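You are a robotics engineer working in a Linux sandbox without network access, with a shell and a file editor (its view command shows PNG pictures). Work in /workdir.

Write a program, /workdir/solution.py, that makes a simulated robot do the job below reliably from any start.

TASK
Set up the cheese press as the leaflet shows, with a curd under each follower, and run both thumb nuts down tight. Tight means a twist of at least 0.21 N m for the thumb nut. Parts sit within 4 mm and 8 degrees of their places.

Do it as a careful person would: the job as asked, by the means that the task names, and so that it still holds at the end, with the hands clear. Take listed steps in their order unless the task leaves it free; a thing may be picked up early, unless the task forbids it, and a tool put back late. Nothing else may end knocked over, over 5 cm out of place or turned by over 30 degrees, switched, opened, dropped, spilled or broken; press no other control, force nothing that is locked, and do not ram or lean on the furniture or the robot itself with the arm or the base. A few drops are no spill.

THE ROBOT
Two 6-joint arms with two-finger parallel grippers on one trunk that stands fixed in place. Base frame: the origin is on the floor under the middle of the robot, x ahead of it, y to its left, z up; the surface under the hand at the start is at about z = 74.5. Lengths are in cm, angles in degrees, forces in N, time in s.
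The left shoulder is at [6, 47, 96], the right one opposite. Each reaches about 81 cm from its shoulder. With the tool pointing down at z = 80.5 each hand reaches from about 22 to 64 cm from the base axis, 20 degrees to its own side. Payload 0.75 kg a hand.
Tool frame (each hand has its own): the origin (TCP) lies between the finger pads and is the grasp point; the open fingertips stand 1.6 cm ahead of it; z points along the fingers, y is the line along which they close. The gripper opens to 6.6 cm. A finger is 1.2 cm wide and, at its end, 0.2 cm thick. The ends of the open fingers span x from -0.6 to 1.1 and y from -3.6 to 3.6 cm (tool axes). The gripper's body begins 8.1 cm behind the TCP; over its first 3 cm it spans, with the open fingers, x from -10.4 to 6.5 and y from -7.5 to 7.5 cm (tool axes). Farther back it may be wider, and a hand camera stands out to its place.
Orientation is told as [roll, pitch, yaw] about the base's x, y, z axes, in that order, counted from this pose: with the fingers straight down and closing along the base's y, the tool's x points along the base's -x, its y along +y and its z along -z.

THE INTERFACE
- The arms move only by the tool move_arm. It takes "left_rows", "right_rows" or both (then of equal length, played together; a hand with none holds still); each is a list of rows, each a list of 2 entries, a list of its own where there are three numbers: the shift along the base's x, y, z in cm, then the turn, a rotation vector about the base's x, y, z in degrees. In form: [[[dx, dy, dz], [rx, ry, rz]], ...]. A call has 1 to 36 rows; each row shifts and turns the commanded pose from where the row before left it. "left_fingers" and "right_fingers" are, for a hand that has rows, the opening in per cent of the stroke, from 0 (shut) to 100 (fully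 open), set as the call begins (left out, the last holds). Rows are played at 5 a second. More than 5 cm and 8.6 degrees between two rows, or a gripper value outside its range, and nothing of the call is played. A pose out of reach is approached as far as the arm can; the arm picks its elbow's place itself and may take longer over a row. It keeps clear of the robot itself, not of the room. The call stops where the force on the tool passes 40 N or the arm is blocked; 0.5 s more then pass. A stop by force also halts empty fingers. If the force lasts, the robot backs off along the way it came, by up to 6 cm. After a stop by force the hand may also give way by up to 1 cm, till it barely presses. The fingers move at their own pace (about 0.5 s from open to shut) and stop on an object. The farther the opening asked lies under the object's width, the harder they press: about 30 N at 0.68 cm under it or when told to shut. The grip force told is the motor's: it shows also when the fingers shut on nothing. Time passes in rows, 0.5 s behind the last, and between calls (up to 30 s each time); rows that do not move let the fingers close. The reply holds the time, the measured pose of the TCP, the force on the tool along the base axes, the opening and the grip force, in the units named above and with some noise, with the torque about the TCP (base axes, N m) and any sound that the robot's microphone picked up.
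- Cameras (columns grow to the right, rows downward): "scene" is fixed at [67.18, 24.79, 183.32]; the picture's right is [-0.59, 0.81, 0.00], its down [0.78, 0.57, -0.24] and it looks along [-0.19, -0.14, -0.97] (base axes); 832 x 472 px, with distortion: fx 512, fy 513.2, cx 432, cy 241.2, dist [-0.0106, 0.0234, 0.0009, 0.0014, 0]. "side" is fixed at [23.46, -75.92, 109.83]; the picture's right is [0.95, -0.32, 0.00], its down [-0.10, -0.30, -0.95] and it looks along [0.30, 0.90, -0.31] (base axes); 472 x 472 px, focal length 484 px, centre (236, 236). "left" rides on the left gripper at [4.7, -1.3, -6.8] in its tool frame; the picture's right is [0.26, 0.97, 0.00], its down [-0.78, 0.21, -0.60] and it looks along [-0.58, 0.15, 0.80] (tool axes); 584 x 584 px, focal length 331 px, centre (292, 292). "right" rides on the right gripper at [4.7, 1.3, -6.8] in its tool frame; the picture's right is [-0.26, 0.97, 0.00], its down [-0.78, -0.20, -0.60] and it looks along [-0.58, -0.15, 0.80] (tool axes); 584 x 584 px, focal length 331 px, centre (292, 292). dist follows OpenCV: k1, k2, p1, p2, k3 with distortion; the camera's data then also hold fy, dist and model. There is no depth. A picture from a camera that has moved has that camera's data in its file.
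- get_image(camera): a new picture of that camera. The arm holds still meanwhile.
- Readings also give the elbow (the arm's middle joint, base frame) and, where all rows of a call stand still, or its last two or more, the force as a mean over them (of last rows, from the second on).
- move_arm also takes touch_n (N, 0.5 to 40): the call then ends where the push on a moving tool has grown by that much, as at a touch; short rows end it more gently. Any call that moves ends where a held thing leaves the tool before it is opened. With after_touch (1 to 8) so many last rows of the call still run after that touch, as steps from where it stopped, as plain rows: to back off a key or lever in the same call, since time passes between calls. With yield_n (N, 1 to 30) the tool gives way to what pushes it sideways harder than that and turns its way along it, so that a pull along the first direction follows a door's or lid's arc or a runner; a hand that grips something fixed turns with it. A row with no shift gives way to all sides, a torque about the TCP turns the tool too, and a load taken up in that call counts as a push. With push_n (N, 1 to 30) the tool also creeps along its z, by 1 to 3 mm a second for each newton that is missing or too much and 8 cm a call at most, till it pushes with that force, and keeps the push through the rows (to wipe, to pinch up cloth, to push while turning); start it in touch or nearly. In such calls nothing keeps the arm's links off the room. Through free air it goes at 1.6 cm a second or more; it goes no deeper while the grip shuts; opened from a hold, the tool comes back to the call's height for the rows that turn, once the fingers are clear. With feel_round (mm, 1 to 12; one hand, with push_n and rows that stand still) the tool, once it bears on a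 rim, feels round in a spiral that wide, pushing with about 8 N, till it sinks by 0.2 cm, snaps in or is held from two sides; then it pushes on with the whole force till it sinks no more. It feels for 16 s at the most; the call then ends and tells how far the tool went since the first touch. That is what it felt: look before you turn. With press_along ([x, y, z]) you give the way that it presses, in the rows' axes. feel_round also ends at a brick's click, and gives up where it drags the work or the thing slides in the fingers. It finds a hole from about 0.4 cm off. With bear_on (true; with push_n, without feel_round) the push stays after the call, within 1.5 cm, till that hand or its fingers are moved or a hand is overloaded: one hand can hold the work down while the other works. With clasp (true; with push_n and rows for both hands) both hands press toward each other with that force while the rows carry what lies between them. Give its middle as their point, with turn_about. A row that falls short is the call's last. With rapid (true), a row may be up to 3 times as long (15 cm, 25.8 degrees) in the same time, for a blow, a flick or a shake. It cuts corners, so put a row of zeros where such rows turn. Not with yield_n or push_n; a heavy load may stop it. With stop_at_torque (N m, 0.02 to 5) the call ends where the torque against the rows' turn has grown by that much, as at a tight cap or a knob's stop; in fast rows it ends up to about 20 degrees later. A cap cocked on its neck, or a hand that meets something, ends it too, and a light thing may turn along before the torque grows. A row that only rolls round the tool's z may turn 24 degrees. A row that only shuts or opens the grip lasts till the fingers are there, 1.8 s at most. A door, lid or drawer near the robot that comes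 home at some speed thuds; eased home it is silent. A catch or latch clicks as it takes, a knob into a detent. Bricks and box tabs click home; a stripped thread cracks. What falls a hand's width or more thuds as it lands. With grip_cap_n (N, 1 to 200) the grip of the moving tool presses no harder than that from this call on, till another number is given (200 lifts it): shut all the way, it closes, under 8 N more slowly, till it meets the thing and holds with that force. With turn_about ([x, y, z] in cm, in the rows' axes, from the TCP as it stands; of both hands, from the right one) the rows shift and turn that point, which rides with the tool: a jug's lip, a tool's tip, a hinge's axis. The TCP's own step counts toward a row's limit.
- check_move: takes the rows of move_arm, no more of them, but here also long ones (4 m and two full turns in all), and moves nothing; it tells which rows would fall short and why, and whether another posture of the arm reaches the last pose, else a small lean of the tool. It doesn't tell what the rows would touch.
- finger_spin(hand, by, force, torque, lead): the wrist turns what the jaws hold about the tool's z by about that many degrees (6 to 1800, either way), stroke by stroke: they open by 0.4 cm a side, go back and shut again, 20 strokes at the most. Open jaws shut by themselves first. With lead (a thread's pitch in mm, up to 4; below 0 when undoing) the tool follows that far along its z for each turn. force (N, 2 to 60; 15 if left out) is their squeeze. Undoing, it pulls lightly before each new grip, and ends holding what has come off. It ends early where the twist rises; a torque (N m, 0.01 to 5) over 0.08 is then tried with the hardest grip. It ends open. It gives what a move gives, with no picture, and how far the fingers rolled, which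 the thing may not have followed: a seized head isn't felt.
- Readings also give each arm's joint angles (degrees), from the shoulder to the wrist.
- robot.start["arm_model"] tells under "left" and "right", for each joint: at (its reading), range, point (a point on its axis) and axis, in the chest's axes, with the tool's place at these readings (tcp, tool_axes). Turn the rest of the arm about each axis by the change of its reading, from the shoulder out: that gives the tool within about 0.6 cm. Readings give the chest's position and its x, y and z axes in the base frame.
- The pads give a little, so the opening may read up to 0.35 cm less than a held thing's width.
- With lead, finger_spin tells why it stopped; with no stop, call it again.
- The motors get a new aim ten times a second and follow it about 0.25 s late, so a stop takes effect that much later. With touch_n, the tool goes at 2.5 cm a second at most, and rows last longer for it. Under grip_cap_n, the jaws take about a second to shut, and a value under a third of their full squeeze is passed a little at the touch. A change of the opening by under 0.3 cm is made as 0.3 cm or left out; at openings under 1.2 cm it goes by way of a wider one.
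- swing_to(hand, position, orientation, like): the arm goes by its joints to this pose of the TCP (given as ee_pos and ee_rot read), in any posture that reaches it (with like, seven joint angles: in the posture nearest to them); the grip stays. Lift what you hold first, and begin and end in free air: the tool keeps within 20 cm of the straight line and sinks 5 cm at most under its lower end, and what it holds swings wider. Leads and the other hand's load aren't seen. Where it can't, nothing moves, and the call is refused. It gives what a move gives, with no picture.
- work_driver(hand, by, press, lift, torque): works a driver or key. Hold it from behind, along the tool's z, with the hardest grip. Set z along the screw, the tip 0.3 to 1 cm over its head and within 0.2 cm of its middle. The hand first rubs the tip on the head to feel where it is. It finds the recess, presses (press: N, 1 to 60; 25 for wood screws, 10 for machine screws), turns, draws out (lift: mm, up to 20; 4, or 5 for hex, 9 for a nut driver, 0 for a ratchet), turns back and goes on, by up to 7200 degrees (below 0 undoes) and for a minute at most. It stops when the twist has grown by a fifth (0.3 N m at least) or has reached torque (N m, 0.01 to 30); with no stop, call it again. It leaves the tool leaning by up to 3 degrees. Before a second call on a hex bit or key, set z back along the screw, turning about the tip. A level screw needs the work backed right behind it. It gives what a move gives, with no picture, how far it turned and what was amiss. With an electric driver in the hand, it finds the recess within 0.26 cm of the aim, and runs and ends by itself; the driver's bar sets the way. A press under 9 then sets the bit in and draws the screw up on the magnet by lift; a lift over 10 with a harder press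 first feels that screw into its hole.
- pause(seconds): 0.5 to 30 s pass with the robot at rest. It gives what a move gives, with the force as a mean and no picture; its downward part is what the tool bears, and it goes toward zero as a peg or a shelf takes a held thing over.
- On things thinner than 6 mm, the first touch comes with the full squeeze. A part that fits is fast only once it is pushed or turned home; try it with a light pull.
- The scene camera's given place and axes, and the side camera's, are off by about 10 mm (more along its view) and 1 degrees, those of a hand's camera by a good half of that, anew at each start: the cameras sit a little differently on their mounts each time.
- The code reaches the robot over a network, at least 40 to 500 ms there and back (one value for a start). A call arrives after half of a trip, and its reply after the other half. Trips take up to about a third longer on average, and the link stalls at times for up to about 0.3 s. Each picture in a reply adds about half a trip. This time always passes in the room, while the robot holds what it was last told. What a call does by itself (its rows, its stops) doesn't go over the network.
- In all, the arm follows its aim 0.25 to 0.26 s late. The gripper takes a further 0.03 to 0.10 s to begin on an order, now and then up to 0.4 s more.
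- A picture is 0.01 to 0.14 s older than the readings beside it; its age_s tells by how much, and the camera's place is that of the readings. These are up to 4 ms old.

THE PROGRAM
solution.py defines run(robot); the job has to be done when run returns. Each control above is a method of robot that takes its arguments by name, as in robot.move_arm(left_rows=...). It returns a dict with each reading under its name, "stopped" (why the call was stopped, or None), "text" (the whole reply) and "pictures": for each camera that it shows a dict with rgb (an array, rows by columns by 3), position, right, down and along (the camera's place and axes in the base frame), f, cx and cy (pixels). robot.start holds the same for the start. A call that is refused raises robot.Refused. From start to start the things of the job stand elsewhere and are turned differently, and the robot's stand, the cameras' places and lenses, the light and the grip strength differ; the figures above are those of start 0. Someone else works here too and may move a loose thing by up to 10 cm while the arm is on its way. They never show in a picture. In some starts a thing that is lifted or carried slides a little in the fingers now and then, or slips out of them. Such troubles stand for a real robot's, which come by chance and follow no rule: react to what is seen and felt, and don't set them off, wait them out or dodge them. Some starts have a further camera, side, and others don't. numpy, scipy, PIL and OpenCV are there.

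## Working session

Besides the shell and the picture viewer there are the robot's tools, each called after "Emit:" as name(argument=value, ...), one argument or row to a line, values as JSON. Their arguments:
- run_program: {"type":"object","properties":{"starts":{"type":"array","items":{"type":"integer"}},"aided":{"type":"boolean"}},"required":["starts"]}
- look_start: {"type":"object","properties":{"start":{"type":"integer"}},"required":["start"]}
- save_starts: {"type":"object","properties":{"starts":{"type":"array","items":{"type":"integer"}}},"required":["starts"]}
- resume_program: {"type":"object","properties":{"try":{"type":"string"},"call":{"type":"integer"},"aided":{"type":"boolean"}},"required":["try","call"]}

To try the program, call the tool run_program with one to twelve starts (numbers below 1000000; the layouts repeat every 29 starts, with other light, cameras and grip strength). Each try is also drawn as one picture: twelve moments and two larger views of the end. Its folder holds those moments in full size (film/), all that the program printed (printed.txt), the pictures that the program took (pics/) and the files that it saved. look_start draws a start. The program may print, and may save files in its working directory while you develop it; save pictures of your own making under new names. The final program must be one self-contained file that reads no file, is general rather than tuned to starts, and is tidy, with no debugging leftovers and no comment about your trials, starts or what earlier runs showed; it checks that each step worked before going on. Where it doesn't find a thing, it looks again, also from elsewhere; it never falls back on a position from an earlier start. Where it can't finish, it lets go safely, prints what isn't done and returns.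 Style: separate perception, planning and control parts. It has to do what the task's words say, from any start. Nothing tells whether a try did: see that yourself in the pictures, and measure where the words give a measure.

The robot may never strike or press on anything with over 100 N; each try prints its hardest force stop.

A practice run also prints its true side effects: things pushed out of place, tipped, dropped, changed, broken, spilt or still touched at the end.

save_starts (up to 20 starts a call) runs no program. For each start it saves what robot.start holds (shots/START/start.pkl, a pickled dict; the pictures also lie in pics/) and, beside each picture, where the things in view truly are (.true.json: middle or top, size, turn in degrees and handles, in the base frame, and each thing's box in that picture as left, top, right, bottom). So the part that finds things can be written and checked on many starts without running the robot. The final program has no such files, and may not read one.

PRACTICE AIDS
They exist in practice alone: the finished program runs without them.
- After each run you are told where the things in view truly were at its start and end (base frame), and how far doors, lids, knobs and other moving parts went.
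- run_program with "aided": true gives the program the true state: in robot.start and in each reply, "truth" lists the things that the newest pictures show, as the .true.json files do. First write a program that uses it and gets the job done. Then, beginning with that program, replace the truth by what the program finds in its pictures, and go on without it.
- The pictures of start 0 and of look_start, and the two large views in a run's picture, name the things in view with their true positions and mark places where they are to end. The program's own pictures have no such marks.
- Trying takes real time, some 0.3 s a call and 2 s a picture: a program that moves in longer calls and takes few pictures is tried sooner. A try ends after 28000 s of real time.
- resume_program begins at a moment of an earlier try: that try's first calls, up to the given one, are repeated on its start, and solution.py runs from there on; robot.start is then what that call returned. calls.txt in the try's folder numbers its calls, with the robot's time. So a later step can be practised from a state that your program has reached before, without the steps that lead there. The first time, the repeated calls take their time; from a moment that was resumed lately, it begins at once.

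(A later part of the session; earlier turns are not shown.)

```bash
cd /workdir; ls; wc -l src/*.py solution.py; diff -r src src_036 && echo same; cat build.sh
```

```text
S.py
S028.py
__pycache__
build.sh
exp
mont.py
pics
plot.py
resume.txt
runs
shots
solution.py
src
src_028
src_033
src_035
src_036
start0
tr.py
v
   170 src/00_geometry.py
   274 src/10_shapes.py
   217 src/20_calibration.py
   148 src/25_fit.py
   274 src/30_search.py
   424 src/40_planning.py
   116 src/45_base.py
   191 src/50_control.py
   381 src/60_skills.py
   130 src/70_job.py
   114 src/90_dev.py
  2325 solution.py
  4764 total
same
#!/bin/bash
# ./build.sh            -> final file
# ./build.sh dev        -> final + harness
# ./build.sh exp/x.py   -> library parts + experiment + harness
cd /workdir
LIB=$(ls src/[0-5]*.py)
if [ -z "$1" ]; then cat $LIB src/[6-8]*.py > solution.py
elif [ "$1" = dev ]; then cat $LIB src/[6-8]*.py src/90_dev.py > solution.py
else cat $LIB $(ls src/[6-8]*.py 2>/dev/null) "$1" src/90_dev.py > solution.py; fi
cat $LIB $(ls src/[6-8]*.py 2>/dev/null) > S.py
python -m py_compile solution.py && wc -l solution.py
```

```bash
cd /workdir; cat src/00_geometry.py src/10_shapes.py
```

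```text
"""Sets up the cheese press: pan, molds, curds, followers, bar, springs, thumb nuts.

The file has five parts: geometry, perception, planning, control and the job itself.
Lengths are in cm, angles in degrees, places in the robot's base frame.
"""
import copy
import functools
import itertools

import cv2
import numpy as np
from scipy.interpolate import interp1d
from scipy.sparse import coo_matrix
from scipy.sparse.csgraph import connected_components
from scipy.spatial import ConvexHull
from scipy.spatial.distance import cdist
from scipy.spatial.transform import Rotation

# ======================================================================================
# GEOMETRY: poses, the arms' kinematics and the shapes of the parts
# ======================================================================================

X, Y, Z = np.eye(3)
HANDS = ("left", "right")
TABLE_Z = 74.5


def vec(*values):
    return np.array(values, float)


def norm(v):
    return np.linalg.norm(v, axis=-1)


def unit(v):
    return v / np.maximum(norm(v), 1e-9)[..., None]


def rotation(vector):
    """The matrix of a rotation vector."""
    return cv2.Rodrigues(np.radians(np.asarray(vector, float)))[0]


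def rotation_vector(matrix):
    return Rotation.from_matrix(matrix).as_rotvec(degrees=True)


def angle_between(a, b):
    return np.degrees(np.arccos(np.clip(unit(a) @ unit(b), -1, 1)))


def azimuth(v):
    return np.degrees(np.arctan2(v[1], v[0]))


def wrap(angle, period=360.0):
    return (angle + period / 2) % period - period / 2


def swing(a, b):
    """The shortest rotation that takes direction a to direction b."""
    axis = np.cross(a, b)
    if norm(axis) < 1e-6:
        axis = np.cross(a, X if abs(a[0]) < 0.8 else Y)
    return rotation(unit(axis) * angle_between(a, b))


class Pose:
    """A place p and a matrix R whose columns are the axes."""

    def __init__(self, p=(0, 0, 0), R=None):
        self.p = np.array(p, float)
        self.R = np.eye(3) if R is None else R

    def __matmul__(self, other):
        return Pose(self.p + self.R @ other.p, self.R @ other.R)

    def __call__(self, points):
        return np.asarray(points) @ self.R.T + self.p

    def inverse(self):
        return Pose(-self.p @ self.R, self.R.T)

    def local(self, points):
        return (np.asarray(points) - self.p) @ self.R

    def shifted(self, step):
        return Pose(self.p + step, self.R)

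    def turned(self, vector, about=None):
        turn = rotation(vector)
        about = self.p if about is None else about
        return Pose(about + turn @ (self.p - about), turn @ self.R)

    def backed(self, distance):
        return self.shifted(-distance * self.axis)

    def toward(self, other, share):
        turn = rotation(share * rotation_vector(other.R @ self.R.T))
        return Pose(self.p + share * (other.p - self.p), turn @ self.R)

    @property
    def axis(self):
        return self.R[:, 2]

    @property
    def yaw(self):
        return azimuth(self.R[:, 0])

    @property
    def tilt(self):
        return angle_between(self.axis, Z)


def level_pose(p, yaw=0.0):
    return Pose(p, rotation(Z * yaw))


class Kinematics:
    """One arm. Joints: waist, shoulder, elbow, forearm roll, wrist pitch, wrist roll."""

    UPPER_ARM, UPPER_BEND, FOREARM, HAND = 30.585, 11.227, 30.0, 20.0
    LOW = vec(-170, -60, 23, -160, 15, -168)
    HIGH = vec(170, 68, 150, 160, 120, 168)
    TRUNK = (84, 93, 100), (26.2, 22.9, 18.5)

    def __init__(self, shoulder):
        self.shoulder = np.array(shoulder, float)

    def links(self, q):
        """The elbow, the wrist's centre and the tool's pose."""
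        waist = rotation(Z * q[0])
        elbow = self.shoulder + self.UPPER_ARM * (waist @ rotation(Y * (q[1] + self.UPPER_BEND)))[:, 2]
        forearm = waist @ rotation(Y * (q[1] + q[2]))
        wrist = elbow + self.FOREARM * forearm[:, 2]
        R = forearm @ rotation(Z * q[3]) @ rotation(Y * q[4]) @ rotation(Z * q[5])
        return elbow, wrist, Pose(wrist + self.HAND * R[:, 2], R)

    def pose(self, q):
        return self.links(q)[2]

    def joints(self, pose):
        v = pose.p - self.HAND * pose.axis - self.shoulder
        a, b, d = self.UPPER_ARM, self.FOREARM, norm(v)
        to_wrist = np.degrees(np.arctan2(np.hypot(v[0], v[1]), v[2]))
        at_shoulder = np.degrees(np.arccos(np.clip((a * a + d * d - b * b) / (2 * a * d), -1, 1)))
        at_elbow = np.degrees(np.arccos(np.clip((d * d - a * a - b * b) / (2 * a * b), -1, 1)))
        q = [azimuth(v), to_wrist - at_shoulder - self.UPPER_BEND, at_elbow + self.UPPER_BEND]
        W = (rotation(Z * q[0]) @ rotation(Y * (q[1] + q[2]))).T @ pose.R
        wrist = np.arctan2(W[1, 2], W[0, 2]), np.arccos(np.clip(W[2, 2], -1, 1)), np.arctan2(W[2, 1], -W[2, 0])
        return np.r_[q, np.degrees(wrist)]

    @classmethod
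    def leverage(cls, q):
        """How heavily the arm's own weight bears on each joint."""
        upper, fore, hand = np.sin(np.radians((q[1] + cls.UPPER_BEND, q[1] + q[2], q[1] + q[2] + q[4])))
        return vec(0, upper + 0.5 * fore + 0.15 * hand, fore + 0.3 * hand, 0, hand, 0)

    def allows(self, q):
        """Whether the joints are within their ranges and the hand is clear of the trunk."""
        if np.any(q < self.LOW) or np.any(q > self.HIGH):
            return False
        _, wrist, tool = self.links(q)
        return all(x > np.interp(z, *self.TRUNK) for x, _, z in (wrist, (wrist + tool.p) / 2))

    def facing(self, p, tilt=0.0, roll=0.0, lean=0.0):
        """A tool pose at p: down, tilted away from the shoulder, leaned sideways, rolled."""
        R = rotation(Z * azimuth(p - self.shoulder)) @ rotation(Y * (180 - tilt))
        return Pose(p, R @ rotation(X * lean) @ rotation(Z * roll))


class Solid:
    """A solid with one outline (r, z) all round its core, which is a point or a rectangle.

    The outline runs outward along the underside, up the flank and inward over the top.
    """

    GRID, MARGIN = 0.04, 2.0

    def __init__(self, outline, core=(0, 0), at=(0, 0), lobes=0, lobe_depth=0.0):
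        self.outline, self.core, self.at = np.array(outline, float), np.array(core, float), vec(*at, 0)
        self.lobes, self.lobe_depth = lobes, lobe_depth
        sides = np.diff(self.outline, axis=0)
        self.normals = unit(sides[:, ::-1] * [1, -1])
        self.low = vec(0, self.outline[:, 1].min() - self.MARGIN)
        self.high = self.outline.max(0) + self.MARGIN
        self.field = self.distance_field()

    def distance_field(self):
        r, z = (np.arange(a, b + 2 * self.GRID, self.GRID) for a, b in zip(self.low, self.high))
        grid = np.stack(np.meshgrid(r, z, indexing="ij"), -1)
        nearest, inside = np.full(grid.shape[:2], np.inf), np.zeros(grid.shape[:2], bool)
        for a, b in zip(self.outline, np.roll(self.outline, -1, 0)):
            if a[0] + b[0] > 0 and norm(b - a) > 0:
                share = np.clip((grid - a) @ (b - a) / norm(b - a) ** 2, 0, 1)
                nearest = np.minimum(nearest, norm(grid - a - share[..., None] * (b - a)))
            if a[1] != b[1]:
                spans = (a[1] > grid[..., 1]) != (b[1] > grid[..., 1])
                inside ^= spans & (grid[..., 0] < a[0] + (grid[..., 1] - a[1]) * (b[0] - a[0]) / (b[1] - a[1]))
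        return np.where(inside, -nearest, nearest).astype(np.float32)

    def waviness(self, angle):
        return 1 - self.lobe_depth * np.abs(np.sin(self.lobes * angle / 2)) ** 1.4

    def distance(self, points):
        """The distance of points from the surface, negative inside."""
        x, y = (np.maximum(np.abs(points[..., i] - self.at[i]) - self.core[i], 0) for i in (0, 1))
        r, z = np.sqrt(x * x + y * y), points[..., 2]
        if self.lobes:
            r = r / self.waviness(np.arctan2(y, x))
        near_r, near_z = np.minimum(r, self.high[0]), np.clip(z, self.low[1], self.high[1])
        cell = (near_r / self.GRID + 0.5).astype(int), ((near_z - self.low[1]) / self.GRID + 0.5).astype(int)
        return self.field[cell] + np.maximum(r - near_r, np.abs(z - near_z))

    def rim(self, r, z, spacing):
        """Points round the solid at one place of its outline, with outward and tangent directions."""
        if self.core.any():
            points, outward = [], []
            for out, along in ((X, Y), (-X, Y), (Y, X), (-Y, X)):
                half, across = self.core @ along[:2], self.core @ np.abs(out[:2])
                count = max(3, int(2 * half / spacing))
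                steps = ((np.arange(count) + 0.5) * 2 / count - 1) * half
                points.append(steps[:, None] * along + (across + r) * out)
                outward.append(np.tile(out, (count, 1)))
            points, outward = np.vstack(points), np.vstack(outward)
            return points + self.at + z * Z, outward, np.cross(Z, outward)
        count = max(10, int(2 * np.pi * r / spacing)) if not self.lobes else 6 * self.lobes
        angle = (np.arange(count) + 0.5) * 2 * np.pi / count
        outward = np.c_[np.cos(angle), np.sin(angle), 0 * angle]
        points = r * self.waviness(angle)[:, None] * outward
        return points + self.at + z * Z, outward, unit(np.roll(points, -1, 0) - np.roll(points, 1, 0))

    def creases(self, spacing):
        """For each corner of the outline: points, tangents, both faces' normals and the bend."""
        for (r, z), a, b in zip(self.outline[1:-1], self.normals, self.normals[1:]):
            points, outward, tangents = self.rim(r, z, spacing)
            bend = np.degrees(np.arctan2(a[0] * b[1] - a[1] * b[0], a @ b))
            yield points, tangents, a[0] * outward + a[1] * Z, b[0] * outward + b[1] * Z, np.full(len(points), bend)

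    def flanks(self, spacing):
        """Places of the outline that can form a silhouette: rows of centre, r and normal."""
        for a, b, normal in zip(self.outline, self.outline[1:], self.normals):
            if normal[0] > 0.3 and not self.core.any() and not self.lobes:
                count = int(norm(b - a) / spacing + 0.5)
                for share in (np.arange(count) + 0.5) / max(count, 1):
                    r, z = a + share * (b - a)
                    yield *(self.at + z * Z), r, *normal


class Shape:
    """A part: solids in a frame whose origin is the middle of its underside."""

    def __init__(self, solids, spacing, marks=()):
        self.solids = solids
        creases = [crease for solid in [*solids, *marks] for crease in solid.creases(spacing)]
        self.points, self.tangents, self.before, self.after, self.bend = map(np.concatenate, zip(*creases))
        self.flanks = np.array([row for solid in solids for row in solid.flanks(min(spacing, 0.5))]).reshape(-1, 6)
        self.height = max(solid.outline[:, 1].max() for solid in solids)
        self.middle = Z * self.height / 2
        self.radius = norm(self.points - self.middle).max()
        self.skin = np.vstack([solid.rim(r, z, 0.7)[0] for solid in solids for a, b in zip(solid.outline, solid.outline[1:])
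                               for r, z in np.linspace(a, b, int(norm(b - a) / 0.7) + 1, endpoint=False)])

    def distance(self, points):
        return np.min([solid.distance(points) for solid in self.solids], axis=0)

    def edges(self, eye):
        """Points and tangents of the edges that face an eye; some may lie behind other faces."""
        a, b = (np.einsum("ni,ni->n", normal, unit(eye - self.points)) > 0.02 for normal in (self.before, self.after))
        shown = np.where(self.bend > 30, a | b, np.where(self.bend < -30, a & b, (a != b) & (self.bend > 0)))
        points, tangents = [self.points[shown]], [self.tangents[shown]]
        centre, (r, out, up) = self.flanks[:, :3], self.flanks[:, 3:].T
        to_eye = eye - centre
        cosine = (r - up * to_eye[:, 2] / out) / np.maximum(norm(to_eye[:, :2]), 1e-6)
        for side in (-1, 1):
            angle = np.arctan2(to_eye[:, 1], to_eye[:, 0]) + side * np.arccos(np.clip(cosine, -1, 1))
            outward = np.c_[np.cos(angle), np.sin(angle), 0 * angle]
            points.append((centre + r[:, None] * outward)[np.abs(cosine) < 0.95])
            tangents.append((out[:, None] * Z - up[:, None] * outward)[np.abs(cosine) < 0.95])
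        return np.vstack(points), np.vstack(tangents)


class Squashed(Shape):
    """A shape that is scaled along its axes."""

    def __init__(self, shape, scale):
        super().__init__(shape.solids, 0.3)
        self.scale = vec(*scale)

    def distance(self, points):
        return super().distance(points / self.scale)

    def edges(self, eye):
        return [self.scale * part for part in super().edges(eye / self.scale)]


class Assembly:
    """The shape of several things together, in the frame of the first, which is the largest."""

    def __init__(self, things):
        self.members = [(thing.shape, things[0].pose.inverse() @ thing.pose) for thing in things]
        self.height, self.middle, self.radius = things[0].shape.height, things[0].shape.middle, things[0].shape.radius
        self.skin = np.vstack([pose(shape.skin) for shape, pose in self.members])

    def distance(self, points):
        return np.min([shape.distance(pose.local(points)) for shape, pose in self.members], axis=0)

    def edges(self, eye):
        found = [(pose, *shape.edges(pose.local(eye))) for shape, pose in self.members]
        return np.vstack([pose(points) for pose, points, _ in found]), np.vstack([tangents @ pose.R.T for pose, _, tangents in found])


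def block(length, width, z0, z1, at=(0, 0), corner=0.1):
    return Solid([(0, z0), (corner, z0), (corner, z1), (0, z1)], (length / 2 - corner, width / 2 - corner), at)


def bore(radius, at=(0, 0), depth=1.6):
    return Solid([(radius + 0.2, depth), (radius, depth), (radius, 0), (radius + 0.2, 0)], at=at)


ENDS = (-1, 1)
DECK, COLLAR_LOW, COLLAR_TOP, ROD_TOP, ROD_X, RING_X = 2.48, 10.4, 11.17, 17.6, 9.7, 3.69
PAN_FLOOR, MOLD_FLOOR = 0.34, 0.46
ROD = [(0, DECK), (0.68, DECK), (0.68, DECK + 0.7), (0.38, DECK + 0.7), (0.38, COLLAR_LOW), (1.0, COLLAR_LOW),
       (1.0, COLLAR_TOP), (0.38, COLLAR_TOP), (0.38, ROD_TOP - 0.1), (0.29, ROD_TOP), (0, ROD_TOP)]
PEG = [(0, DECK), (0.375, DECK), (0.375, DECK + 0.62), (0.15, DECK + 0.92), (0, DECK + 0.92)]
PEG_PLACES = [(a * x, b * y) for x, y in ((8.29, 2.8), (5.5, 4.99)) for a in ENDS for b in ENDS]
RING = [(3.47, PAN_FLOOR), (3.47, 1.2), (3.34, 1.2), (3.16, 1.0), (3.16, PAN_FLOOR)]
TRAY = [(0, 0), (0.4, 0), (0.56, 0.2), (0.56, 1.63), (0.4, 1.63), (0.4, PAN_FLOOR), (0, PAN_FLOOR)]
ROUND, OBLONG = 0, 180


class Kind:
    """What is known of a part before it is seen.

    period is the turn about its axis that leaves it as it was (0: any). tone and its spread are
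    the colour that it shows at the height core. leans are the tilts in which it may come to rest;
    a flat one always stands flat on the table.
    """

    def __init__(self, name, count, shape, period, core=0.0, tone=0, spread=99, leans=(0,), reversible=False, flat=False):
        self.name, self.count, self.shape, self.period, self.reversible = name, count, shape, period, reversible
        self.core, self.tone, self.spread, self.leans, self.flat = Z * core, tone, spread, leans, flat

    def attitudes(self):
        """The ways in which it may be turned at rest, as closely spaced as a search needs them."""
        if self.period >= OBLONG:
            return [rotation(Z * yaw) @ rotation(X * lean) for yaw in np.arange(0, self.period, 45 / min(self.shape.radius, 14))
                    for lean in self.leans]
        return [rotation(Z * yaw) @ rotation(X * lean) for lean in self.leans
                for yaw in range(0, 360 if lean % 180 else 1, 45 if lean > 30 else 60)]

    def resting_poses(self):
        """Poses at x = y = 0: on the table, on a board or half on it."""
        lifts = (0,) if self.shape.radius > 14 else (0, 0.5, 1) if self.shape.radius < 10 else (0, 0.9, 1.8)
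        return [Pose([*-(R @ self.shape.middle)[:2], TABLE_Z + lift - (self.shape.skin @ R[2]).min()], R)
                for R in self.attitudes() for lift in lifts]

    def symmetries(self, step=15, flips=True):
        """Poses, in its own frame, in which it looks the same."""
        turns = [level_pose(0 * Z, yaw) for yaw in range(0, 360, self.period or step)]
        over = Pose(Z * self.shape.height, rotation(X * 180))
        return turns + [over @ turn for turn in turns if flips and self.reversible]

    def nearest(self, pose, like):
        """Of the poses that look like pose, the one that is turned most like another."""
        pose = max((pose @ turn for turn in self.symmetries()), key=lambda same: np.trace(same.R @ like.R.T))
        return pose if self.period else Pose(pose.p, swing(like.axis, pose.axis) @ like.R)

    def squared(self, pose):
        """A pose that looks the same, is right way up if that is free, and has its y level if that is."""
        return self.nearest(pose, level_pose(pose.p, azimuth(pose.axis)).turned(np.cross(Z, pose.axis) * 60))


BASE = Kind("base", 1, Shape([block(23.42, 12.92, 0.47, DECK)] + [Solid(ROD, at=(end * ROD_X, 0)) for end in ENDS]
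                             + [Solid(PEG, at=place) for place in PEG_PLACES], 0.6),
            OBLONG, 2.0, (0.15, 0.35, 5.3), (0.08, 0.12, 0.3), flat=True)
BOARD = Kind("board", 2, Shape([block(26.9, 27.9, 0, 1.0)], 1.2), OBLONG, 1.0, (0.18, 0.36, 4.9), (0.2, 0.3, 1.0))
RESTS = Kind("bar's rests", 1, Shape([block(1.0, 5.3, 1.0, 1.7, at=(end * 6, 10.3)) for end in ENDS], 1.2), 360)
PINS = Kind("springs' pins", 1, Shape([block(0.7, 0.7, 1.0, 2.4, at=(10, y)) for y in (-2, -9)], 1.2), 360)
LEAFLET = Kind("leaflet", 1, Shape([block(42, 29.7, 0, 0.3, at=(0, 11))], 1.5), 360, 0.15, (0.05, 0.1, 5.4), (0.1, 0.12, 0.4), (60,))
PAN = Kind("whey pan", 1, Shape([Solid(TRAY, (7.14, 3.86))] + [Solid(RING, at=(end * RING_X, 0)) for end in ENDS], 0.7),
           OBLONG, 0.3, (0.07, 0.09, 4.95), (0.07, 0.1, 0.4))
MOLD = Kind("mold", 2, Shape([Solid([(0, 0), (2.8, 0), (3.1, 0.32), (3.1, 6), (2.79, 6), (2.8, MOLD_FLOOR), (0, MOLD_FLOOR)])], 0.45),
            ROUND, 3.0, (0.14, 0.21, 4.6), (0.08, 0.11, 0.45), (0, 14, 90))
CURD = Kind("curd", 2, Shape([Solid([(0, 0), (2.34, 0), (2.61, 0.52), (2.64, 2), (2.61, 3.48), (2.34, 4), (0, 4)])], 0.3),
            ROUND, 2.0, (0.04, 0.17, 5.4), (0.07, 0.15, 0.25), (0, 18, 90), reversible=True)
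SQUEEZED_CURD = Kind("curd", 2, Squashed(CURD.shape, (1, 0.88, 1)), ROUND, reversible=True)
FOLLOWER = Kind("follower", 2, Shape([Solid([(0, 0), (2.6, 0), (2.75, 0.15), (2.75, 0.88), (2.66, 1.0), (1.3, 1.0), (1.3, 4.33),
                                             (1.15, 4.5), (0, 4.5)])], 0.35),
                ROUND, 0.8, (0.38, 0.62, 4.6), (0.14, 0.2, 0.45), (0, 17, 112))
BAR = Kind("bar", 1, Shape([block(23.4, 3.38, 0, 1.6)], 0.6, marks=[bore(0.48, (end * ROD_X, 0)) for end in ENDS]),
           OBLONG, 0.8, (0.48, 0.43, 4.4), (0.22, 0.25, 0.4), reversible=True)
SPRING = Kind("spring", 2, Shape([Solid([(0.92, 1.5), (0.92, 2.7), (0.98, 3), (0.44, 3), (0.44, 0), (0.98, 0), (0.92, 0.3), (0.92, 1.5)])], 0.15),
              ROUND, 1.5, (-0.25, -0.41, 4.25), (0.15, 0.17, 0.45), (0, 90), reversible=True)
NUT = Kind("thumb nut", 2, Shape([Solid([(0, 0.56), (1.59, 0.56), (1.59, 1.6), (0, 1.6)], lobes=8, lobe_depth=0.096),
                                  Solid([(0, 0), (0.8, 0), (0.8, 0.9), (0, 0.9)])], 0.2, marks=[bore(0.44)]),
           45, 0.8, (0.13, 0.11, 3.75), (0.1, 0.11, 0.45), (0, 20, 45, 180))
PARTS = (PAN, MOLD, CURD, FOLLOWER, BAR, SPRING, NUT)
KINDS = (BASE, BOARD, LEAFLET, *PARTS)


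def box_points(low, high, spacing):
    grid = np.stack(np.meshgrid(*[np.linspace(a, b, int((b - a) / spacing) + 2) for a, b in zip(low, high)]), -1).reshape(-1, 3)
    return grid[np.any((grid == low) | (grid == high), axis=1)]


class Hand:
    """The gripper in the tool frame: two wedge fingers, the rail with its cameras, the wrist."""

    TIP, PAD_X, OPEN = 1.6, 0.3, 6.6
    DOWN = np.diag([-1.0, 1, -1])
    SECTIONS = np.array([(-7.2, -2.4, 2.4, 0.7, 3.4), (-5.3, -3.0, 3.0, 0.55, 3.0), (-2.7, -2.05, 2.05, 0.35, 2.5), (TIP, -0.2, 0.9, 0, 0.2)])
    FINGER = np.array([point for z, x0, x1, y0, y1 in interp1d(SECTIONS[:, 0], SECTIONS, axis=0)(TIP - np.linspace(0, 2.96, 14) ** 2)
                       for point in box_points((x0, y0, z), (x1, y1, z), 0.9)[::2]])
    FINGER_FACES = ConvexHull([(x, y, z) for z, x0, x1, y0, y1 in SECTIONS for x in (x0, x1) for y in (y0, y1)]).equations
    BOXES = np.array([((-3.5, -7.5, -11), (3.5, 7.5, -7.2)), ((3.5, -3, -9.5), (6.5, 3, -6.3)),
                      ((-12.5, -3, -15), (-3.5, 3, -9.3)), ((-4, -4, -22), (4, 4, -11))])
    BODY = np.vstack([box_points(low, high, 1.3) for low, high in BOXES])
    SHAPE = Shape([block(*(high - low)[:2], low[2], high[2], (low + high)[:2] / 2) for low, high in BOXES] + [block(5, 11, -7.2, TIP)], 2)

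    @classmethod
    def points(cls, opening):
        """Points all over the hand, and the room that each of them needs."""
        finger = cls.FINGER + Y * opening / 2
        points = np.vstack([finger, finger * (1, -1, 1), cls.BODY])
        return points, np.minimum(0.08 + 0.085 * (cls.TIP - points[:, 2]), 0.75)

    @classmethod
    def hides(cls, eye, points, opening, margin=0.12):
        """Which points, given in the tool frame, lie behind a finger for this eye."""
        hidden = np.zeros(len(points), bool)
        for side in ENDS:
            mirror, root = vec(1, side, 1), Y * opening / 2
            start, rays = eye * mirror - root, (points - eye) * mirror
            speed = rays @ cls.FINGER_FACES[:, :3].T
            time = (margin - cls.FINGER_FACES @ [*start, 1]) / np.where(np.abs(speed) < 1e-9, 1e-9, speed)
            enter, leave = np.where(speed < 0, time, 0).max(1), np.where(speed >= 0, time, 1).min(1)
            hidden |= np.maximum(enter, 0) < np.minimum(leave, 1)
        return hidden


GRIPPER = Kind("hand", 2, Hand.SHAPE, 360)
```

```bash
cd /workdir; cat src/40_planning.py
```

```text
# ======================================================================================
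# PLANNING: room, grasps, routes and places
# ======================================================================================

class Setback(Exception):
    """A step has not worked; it may work when it is tried again."""


class Surprise(Setback):
    """A take has not gone by its plan, but the thing is in view, so the plan can be made anew at once."""


class Scene:
    """The table and the things that stand on it."""

    def __init__(self, table, things):
        self.table, self.things = table, things

    def of(self, kind):
        return [thing for thing in self.things if thing.kind is kind]

    def without(self, *things):
        return Scene(self.table, [thing for thing in self.things if thing not in things])

    def lacks(self):
        """The kinds of part of which some have not been found."""
        return [kind for kind in KINDS if kind is not LEAFLET and len(self.of(kind)) < kind.count]

    def inset(self, points):
        """How far points lie inside the table's edge."""
        return -(points[..., :2] @ self.table.equations[:, :2].T + self.table.equations[:, 2]).max(-1)

    def clearance(self, points, reach=3.0, floor=TABLE_Z):
        """How far points are from the table and from all things, up to reach."""
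        flat = points.reshape(-1, 3)
        room, low, high = np.minimum(flat[:, 2] - floor, reach), flat.min(0), flat.max(0)
        for thing in self.things:
            skin = thing.pose(thing.shape.skin)
            first, last = skin.min(0) - reach, skin.max(0) + reach
            if np.all(first < high) and np.all(last > low):
                near = np.flatnonzero(flat[:, 2] < last[2])
                near = near[np.all((flat[near] > first) & (flat[near] < last), axis=1)]
                room[near] = np.minimum(room[near], thing.distance(flat[near]))
        return room.reshape(points.shape[:-1])

    def crowding(self, tools, opening):
        """A cost for how near the hand comes to anything at these poses; infinite if too near."""
        points, needs = Hand.points(opening)
        share = (self.clearance(np.array([tool(points) for tool in tools])) / needs).min()
        return np.inf if share < 1 else 0.8 * max(0, 2.4 - share) ** 2


def strain(eye, tool):
    """A cost for how awkward a pose is for an arm; infinite out of reach."""
    q = eye.told_joints(tool)
    if not eye.kinematics.allows(q):
        return np.inf
    excess = vec(55 - q[2], abs(q[3]) - 40, 35 - q[4], q[4] - 105, abs(q[5]) - 110, 180 - tool.tilt)
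    return float(np.sum((np.maximum(excess, 0) / (18, 70, 14, 12, 60, 28)) ** 2))


def flips(path):
    """Whether a joint would have to swing round between two steps of a path of joint readings."""
    return np.abs(np.diff(path, axis=0)).max() > 70


def cheapest(options, surcharge):
    """Of options (cost, value), the best once each value's surcharge has been added."""
    best = np.inf, None
    for cost, value in sorted(options, key=lambda option: option[0]):
        if cost >= best[0]:
            break
        best = min(best, (cost + surcharge(value), value), key=lambda option: option[0])
    return best


class Grip:
    """How the fingers take a kind of part.

    They close along its y at point, where it is width thick, with their tips depth beyond it and
    play to spare. The tool may be pitched about that line and, less safely, be rolled about the
    part's x or take hold one of slides along it. A soft part gives by give.
    """

    def __init__(self, point, depth, width, play, force, pitch, roll=0, step=15, headings=(0,), across=Hand.PAD_X, slides=(0,), give=0.0):
        self.point, self.depth, self.width, self.force, self.give = vec(*point), depth, width, force, give
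        self.opening, self.pad = min(width + play, Hand.OPEN), vec(across, 0, Hand.TIP - depth)
        choices = itertools.product(headings, range(-pitch, pitch + 1, step), range(-roll, roll + 1, 5), slides)
        self.grasps = sorted((Grasp(self, *four) for four in choices), key=lambda grasp: grasp.risk)


class Grasp:
    """One attitude of the tool on a part. Its holds are (cost, the tool's pose in the part's frame)."""

    def __init__(self, grip, heading, pitch, roll, slide):
        R = rotation(X * roll) @ rotation(Z * heading) @ Hand.DOWN @ rotation(Y * pitch)
        self.risk = abs(roll) / 8 + (roll / 15) ** 2 + (slide / 3) ** 2
        self.hold = Pose(grip.point + X * slide - R @ grip.pad, R)
        overlap = grip.depth + min(0, 0.5 - grip.width / 2 * np.sin(np.radians(abs(roll))))
        self.holds = [(12 * (min(grip.depth, 0.6) - min(overlap - back, 0.6)) ** 2 + abs(back), self.hold.backed(back))
                      for back in np.arange(-0.6, 0.5, 0.15) if 0.05 < overlap - back < grip.depth + 0.01]


GRIPS = {
    BASE: Grip((ROD_X, 0, 10.8), 0.9, 2.0, 1.8, 30, 75, headings=range(0, 360, 15)),
    PAN: Grip((0, 4.36, 0.95), 0.45, 0.2, 1.7, 30, 60, 30, 10, headings=(0, 180)),
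    MOLD: Grip((0, 2.95, 5.1), 0.8, 0.3, 1.8, 20, 45, headings=(0, 180)),
    CURD: Grip((0, 0, 3.1), 0.6, 5.3, 1.3, 3, 60, step=10, give=0.6),
    FOLLOWER: Grip((0, 0, 3.2), 1.2, 2.6, 1.6, 30, 60),
    BAR: Grip((0, 0, 0.8), 0.55, 3.38, 1.2, 30, 50, 45, 10, slides=(0, -2, 2, -4, 4, -6, 6, -7.5, 7.5, -9, 9)),
    SPRING: Grip((0, 0, 1.7), 0.6, 1.9, 1.3, 20, 60),
    NUT: Grip((0, 0, 1.1), 0.7, 3.0, 1.4, 30, 60, headings=(7.5, 22.5, 37.5), across=0),
}
LOOK_BACK, HOVER, RELEASE = 7.0, 3.0, 0.8
NUT_TRAVEL, PITCH, TIGHT = 0.76, 0.125, 0.21
NUT_RUN = 360 * NUT_TRAVEL / PITCH


class Seat:
    """Where a part belongs: at an offset from the part in another seat, its host, or from the origin.

    The part meets the first edge entry above that place. The tool may lean by lean at most.
    run is the angle by which a nut has been turned down there.
    """

    def __init__(self, kind, host, offset, entry, lean=90):
        self.kind, self.host, self.offset, self.entry, self.lean = kind, host, offset, entry, lean
        self.part, self.run = None, 0.0

    @property
    def pose(self):
        """The part's level pose there, right under the mouth through which it goes in."""
        place = self.offset if self.host is None else self.host.part.pose @ self.offset
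        return level_pose(place(Z * self.entry) - Z * self.entry, place.yaw)

    def holds(self, pose):
        """Whether a part at a pose sits here. A nut may be anywhere on its thread; a curd need not be round."""
        pose, slack = self.kind.nearest(pose, self.pose), {CURD: 3, NUT: 1.6}.get(self.kind, 1)
        off = self.pose.local(pose(self.kind.shape.middle)) - self.kind.shape.middle
        turn = abs(wrap(pose.yaw - self.pose.yaw)) if self.kind.period == OBLONG else 0
        height = max(off[2], -off[2] - NUT_TRAVEL * (self.kind is NUT))
        return norm(off[:2]) < 0.8 and max(height / 0.45, pose.tilt / (3.5 if self.kind is PAN else 6), turn / 6) < slack

    def is_blocked_by(self, thing):
        """Whether a thing lies in this place or in the way into it."""
        return any(thing.gap(Thing(self.kind, self.pose.shifted(Z * up))) < -0.1 for up in np.arange(0, self.entry + 0.5, 0.5))

    def release(self, hold):
        """How high above its place the part is let go, so that the fingers stay off a bare top or a mold's rim."""
        lowest = hold(Hand.points(GRIPS[self.kind].width + RELEASE)[0])[:, 2].min()
        if self.host is None:
            return max(0, 0.2 - lowest)
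        return max(0, self.entry + 0.65 - lowest) if self.kind is CURD else 0


class Press:
    """The base, and the seats of the other parts in the leaflet's order."""

    def __init__(self, base):
        def pair(kind, x, z, entry, **options):
            return [Seat(kind, stand, Pose((end * x, 0, z)), entry, **options) for end in ENDS]

        stand = Seat(BASE, None, base.pose, 0)
        stand.part = self.base = base
        curd_top = MOLD_FLOOR + CURD.shape.height
        knob_top = DECK + PAN_FLOOR + curd_top + FOLLOWER.shape.height
        bar_top = knob_top + BAR.shape.height
        molds = pair(MOLD, RING_X, DECK + PAN_FLOOR, 0.9)
        self.seats = [Seat(PAN, stand, Pose(Z * DECK), 0.92),
                      *molds,
                      *[Seat(CURD, mold, Pose(Z * MOLD_FLOOR), MOLD.shape.height - MOLD_FLOOR) for mold in molds],
                      *[Seat(FOLLOWER, mold, Pose(Z * curd_top), MOLD.shape.height - curd_top) for mold in molds],
                      Seat(BAR, stand, Pose(Z * knob_top), ROD_TOP - knob_top),
                      *pair(SPRING, ROD_X, bar_top, ROD_TOP - bar_top),
                      *pair(NUT, ROD_X, ROD_TOP - 0.45, 0.45, lean=6)]

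    def parts(self):
        return [self.base] + [seat.part for seat in self.seats if seat.part]

    def vacant(self):
        return [seat for seat in self.seats if not seat.part]

    def shows(self, seat):
        """Whether a seat holds a part with no other over it."""
        later = [other for other in self.seats[self.seats.index(seat) + 1:] if other.part]
        return seat.part and all(norm((other.pose.p - seat.pose.p)[:2]) > max(other.kind.shape.radius, seat.kind.shape.radius) for other in later)

    def move_to(self, pose):
        """Gives the base a new pose; what is seated goes along."""
        for part in self.parts()[1:]:
            part.pose = pose @ self.base.pose.inverse() @ part.pose
        self.base.pose = pose

    def drag(self, rod, to):
        """Moves the press as a push does that takes a point of one rod to another place: it pivots about the other rod."""
        pivot = 2 * self.base.pose.p - rod
        turn = wrap(azimuth(to - pivot) - azimuth(rod - pivot))
        self.move_to(self.base.pose.turned(Z * turn, rod).shifted((to - rod) * (1, 1, 0)))


class Take:
    """A way for the arm with this eye to take a thing: hold is the tool's pose in the frame thing.pose @ turn."""

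    def __init__(self, cost, eye, thing, turn, hold, risk):
        self.cost, self.eye, self.thing, self.turn, self.hold, self.risk = cost, eye, thing, turn, hold, risk

    @property
    def tool(self):
        return self.thing.pose @ self.turn @ self.hold


def find_takes(scene, eyes, thing, spread=8):
    """For each grasp the best way to take a thing, as far as it costs at most spread more than the best of all."""
    def surcharge(take):
        way = [take.tool.backed(back) for back in (0, 0.7, 1.5, 3, 5, LOOK_BACK)]
        lifted = way[0].shifted(2 * Z)
        if np.isinf(strain(take.eye, way[0]) + strain(take.eye, way[-1]) + strain(take.eye, lifted)):
            return np.inf
        return scene.without(thing).crowding(way + [lifted], grip.opening) + scene.crowding(way[-1:], Hand.OPEN)

    grip, turns, takes, limit = GRIPS[thing.kind], thing.kind.symmetries(), [], np.inf
    for grasp, eye in itertools.product(grip.grasps, [eye for eye in eyes if norm(thing.middle - eye.kinematics.shoulder) < 88]):
        if grasp.risk < limit:
            costs = [grasp.risk + strain(eye, thing.pose @ turn @ grasp.hold) for turn in turns]
            cost, take = cheapest([(a + b, Take(0, eye, thing, turn, hold, grasp.risk))
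                                   for a, turn in zip(costs, turns) for b, hold in grasp.holds if a + b < limit], surcharge)
            if take:
                take.cost, limit = cost, min(limit, cost + spread)
                takes.append(take)
    return [take for take in takes if take.cost < limit]


class Carry:
    """A plan: a take, a seat, and the symmetry turn in which the part goes into it."""

    def __init__(self, cost, take=None, seat=None, turn=None):
        self.cost, self.take, self.seat, self.turn = cost, take, seat, turn


def plan_direct(scene, takes, seat):
    """The easiest carry that brings a thing straight into a seat."""
    def surcharge(option):
        take, turn = option
        way = [(seat.pose @ turn @ take.hold).shifted(Z * up) for up in np.linspace(seat.release(take.hold), seat.entry + HOVER, 6)]
        away = [way[0].backed(back) for back in (2, 4, LOOK_BACK)]
        if np.isinf(strain(take.eye, way[0]) + strain(take.eye, way[-1]) + strain(take.eye, away[-1])):
            return np.inf
        short_stroke = max(0, take.eye.told_joints(way[0])[5] + 30) / 80 if seat.host and seat.kind is NUT else 0
        return short_stroke + scene.without(take.thing).crowding(way + away, GRIPS[seat.kind].width + RELEASE)

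    at_entry, turns = seat.pose.shifted(Z * seat.entry), seat.kind.symmetries(flips=False)
    cost, option = cheapest([(take.cost + (2 * take.risk if seat.host else 0) + 1.5 * strain(take.eye, at_entry @ turn @ take.hold), (take, turn))
                             for take in takes if 180 - take.hold.tilt <= seat.lean for turn in turns], surcharge)
    return Carry(cost, option[0], seat, option[1]) if option else Carry(cost)


def free_spots(scene, thing):
    """Level poses on the table or on a board where a thing would stand clear of all others."""
    places = np.array([(x, y, TABLE_Z) for x in range(24, 64, 2) for y in range(-50, 51, 2)], float)
    for board in scene.of(BOARD):
        places[board.distance(places + 0.5 * Z) < 0, 2] += BOARD.shape.height
    foot = thing.shape.skin[::len(thing.shape.skin) // 60 + 1] * (1, 1, 0)
    loose, boards = scene.without(thing, *scene.of(BOARD)), Scene(scene.table, scene.of(BOARD))
    for yaw in range(0, OBLONG, 30) if thing.kind.period == OBLONG else (0,):
        feet = places[:, None] + level_pose(0 * Z, yaw)(foot)
        wider = places[:, None] + level_pose(0 * Z, yaw)(foot + unit(foot) * 1.2)
        even = np.ptp(np.sign(boards.clearance(wider * (1, 1, 0) + Z * (TABLE_Z + 0.5))), axis=1) == 0
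        room = np.minimum(loose.clearance(feet + 1.2 * Z, 6, -np.inf).min(1), scene.inset(feet).min(1))
        for place, gap in zip(places[even & (room > 2.5)], room[even & (room > 2.5)]):
            yield level_pose(place, yaw), gap


def plan_relay(scene, eyes, takes, seat):
    """A carry to a free spot from which the thing can better be brought into its seat."""
    def distance(eye, place):
        return norm((place - eye.kinematics.shoulder)[:2])

    takes = sorted(takes, key=lambda take: take.cost)[:20]
    first, thing, options = takes[0].eye, takes[0].thing, []
    second = min(eyes, key=lambda eye: distance(eye, seat.pose.p) - 8 * (eye is first))
    for pose, gap in free_spots(scene, thing):
        near, far = distance(first, pose.p), distance(second, pose.p)
        across = abs(np.sin(np.radians(pose.yaw - azimuth(pose.p - first.kinematics.shoulder)))) * (thing.kind.period == OBLONG)
        cost = (max(0, near - 54) / 7) ** 2 + (max(0, far - 50) / (4 if seat.lean > 20 else 2.5)) ** 2 + (max(0, 42 - min(near, far)) / 6) ** 2
        options.append((cost + 0.3 * (6 - gap) + 0.5 * across + 0.02 * norm(pose.p - thing.middle), pose))
    best, tried = Carry(np.inf), []
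    for _, pose in sorted(options, key=lambda option: option[0]):
        if len(tried) >= (4 if best.cost < 7 else 20):
            break
        if all(norm(pose.p - other.p) > 5 or abs(wrap(pose.yaw - other.yaw)) > 40 for other in tried):
            tried.append(pose)
            carry = plan_direct(scene, takes, Seat(seat.kind, None, pose, 0.5))
            if carry.cost < best.cost:
                there = Thing(thing.kind, pose)
                later = Scene(scene.table, scene.without(thing).things + [there])
                carry.cost += plan_direct(later, find_takes(later, eyes, there, 3), seat).cost
                best = min(best, carry, key=lambda plan: plan.cost)
    return best


def plan_carry(scene, eyes, choices, seat):
    """The next carry that brings a thing into a seat, or nearer to it. choices: for each thing its takes."""
    best = plan_direct(scene, [take for takes in choices for take in takes], seat)
    for takes in filter(None, choices):
        if best.cost > min(take.cost for take in takes) + 7:
            relay = plan_relay(scene, eyes, takes, seat)
            relay.cost += 5
            best = min(best, relay, key=lambda plan: plan.cost)
    if best.take is None:
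        raise Setback(f"no arm can bring a {seat.kind.name} to its place")
    return best


def plan_set_down(scene, take):
    """A carry of a held thing to a free spot near by: upright if that can be, else as it hangs."""
    thing, tried = take.thing, []
    spots = [spot for spot in free_spots(scene, thing) if 40 < norm((spot[0].p - take.eye.kinematics.shoulder)[:2]) < 58]
    for pose, _ in sorted(spots, key=lambda spot: norm(spot[0].p - thing.middle) - 2 * spot[1]):
        if len(tried) < 50 and all(norm(pose.p - other.p) > 4 or pose.yaw != other.yaw for other in tried):
            tried.append(pose)
    for pose in tried:
        carry = plan_direct(scene, [take], Seat(thing.kind, None, pose, 0.5))
        if carry.cost < 10:
            return carry
    hanging = Pose(R=thing.pose.R)
    lowest = hanging(np.vstack([thing.shape.skin, take.hold(Hand.points(Hand.OPEN)[0])]))[:, 2].min()
    hanging.p = -hanging(thing.shape.middle) * (1, 1, 0) - lowest * Z
    for pose in tried:
        if np.isfinite(strain(take.eye, level_pose(pose.p) @ hanging @ take.hold)):
            return Carry(0, take, Seat(thing.kind, None, level_pose(pose.p), 0.5), hanging)
    raise Setback(f"there is no room to set the {thing.kind.name} down")


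def screwed(pose, angle):
    """A nut's pose when it has been turned down its rod by an angle."""
    return pose.turned(-Z * angle).shifted(-Z * PITCH * angle / 360)


def plan_turning(eyes, nut):
    """The take of a nut on its rod: along the rod, with the pads on two lobes each."""
    hold = Pose(1.2 * Z, rotation(Z * 22.5) @ Hand.DOWN)
    takes = [Take(0, eye, nut, turn, hold, 0) for eye in eyes for turn in NUT.symmetries()]
    for take in takes:
        take.cost = strain(take.eye, take.tool) + strain(take.eye, take.tool.backed(LOOK_BACK))
        take.cost += abs(take.eye.told_joints(take.tool)[5] + 90) / 200
    best = min(takes, key=lambda take: take.cost)
    if np.isinf(best.cost):
        raise Setback("no arm reaches the thumb nut")
    return best


def span(a, b):
    """How far the hand's farthest parts go between two tool poses, roughly."""
    return max(norm(a.p - b.p), norm(rotation_vector(a.R @ b.R.T)) / 2.2)


def plan_route(scene, eye, start, goal, opening, load=()):
    """Joint readings from start to goal between which the hand and its load pass everything.

    The room that is asked for grows with the distance from both ends, and so does the height.
    A load is carried no higher than need be.
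    """
    points, needs = Hand.points(opening)
    points, needs = np.vstack([points, np.reshape(load, (-1, 3))]), np.r_[needs, np.full(len(load), 0.1)]

    def measure(tools):
        world = np.array([tool(points) for tool in tools])
        return (scene.clearance(world) - needs).min(1), world[..., 2].min(1) - TABLE_Z

    def detours(q):
        tool = eye.tool(q)
        inward = unit((eye.kinematics.shoulder - tool.p) * (1, 1, 0))
        for up, back in ((4, 0), (8, 0), (13, 0), (18, 0), (23, 0), (2, 7), (7, 9), (15, 13)):
            joints = (eye.told_joints(tool.shifted(up * Z + (back + more) * inward)) for more in range(0, 14, 2))
            yield from itertools.islice(filter(eye.kinematics.allows, joints), 1)

    ends = [eye.tool(start), eye.tool(goal)]
    end_room, end_height = measure(ends)
    stations = [start, goal, *detours(start), *detours(goal)]
    tools = [eye.tool(q) for q in stations]

    @functools.cache
    def shortfall(a, b):
        count = int(span(tools[a], tools[b]) / 1.2) + 2
        way = [eye.tool(q) for q in np.linspace(stations[a], stations[b], count)]
        room, height = measure(way)
        gone = np.array([[tool.p - end.p for end in ends] for tool in way])
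        return max((np.minimum((end_room - 0.2 + 0.15 * norm(gone)).min(1), 1.3) - room).max(),
                   0.3 * (np.minimum((end_height - 1.5 + 0.6 * norm(gone[..., :2])).min(1), 8) - height).max())

    @functools.cache
    def length(a, b):
        height = (tools[a].p[2] + tools[b].p[2]) / 2 - TABLE_Z
        return 3 + span(tools[a], tools[b]) * (1 + 0.06 * height * bool(len(load)))

    ways = [(0, *vias, 1) for count in (0, 1, 2) for vias in itertools.permutations(range(2, len(stations)), count)]
    options = [(sum(map(length, way, way[1:])), way) for way in ways]
    _, way = cheapest(options, lambda way: 250 * max(0, *map(shortfall, way, way[1:])))
    if max(map(shortfall, way, way[1:])) > 0.8:
        raise Setback("there is no free way for the arm")
    return [stations[i] for i in way]


STATIONS = ((32, 20, 98, 0, 0, 0), (27, 0, 98, 0, -52, 0), (36, 0, 98, 0, 137, 0), (40, 16, 98, 5, -50, 0), (50, 18, 99, 10, -85, 0),
            (50, 22, 99, 28, 50, 10), (57, 27, 98, 10, -10, -15), (59, 40, 98, 8, 60, 0), (55, 54, 99, 3, 90, 10),
            (44, 54, 98, 0, 20, 18), (34, 44, 102, -8, 10, -15), (42, 36, 108, 15, 55, 0), (47, 34, 98, -12, -25, 0))


def survey_poses(kinematics, lap):
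    """Tool poses from which an arm's camera sees its half of the table; each lap has others.

    The right arm is half a lap ahead of the left, so that the two stay apart.
    """
    side, dice = np.sign(kinematics.shoulder[1]), np.random.default_rng(lap)
    stations = np.array(STATIONS, float) + (lap > 0) * dice.uniform((-3, -3, 0, 0, -25, -6), (1, 3, 2, 8, 15, 6), (len(STATIONS), 6))
    stations = np.roll(stations * (1, side, 1, 1, side, side), 0 if side > 0 else -7, axis=0)
    return [kinematics.facing(station[:3], *station[3:]) for station in stations]


def rest_pose(kinematics):
    """Where a hand waits, out of the other's way."""
    return kinematics.facing(vec(33, kinematics.shoulder[1], 101))
```

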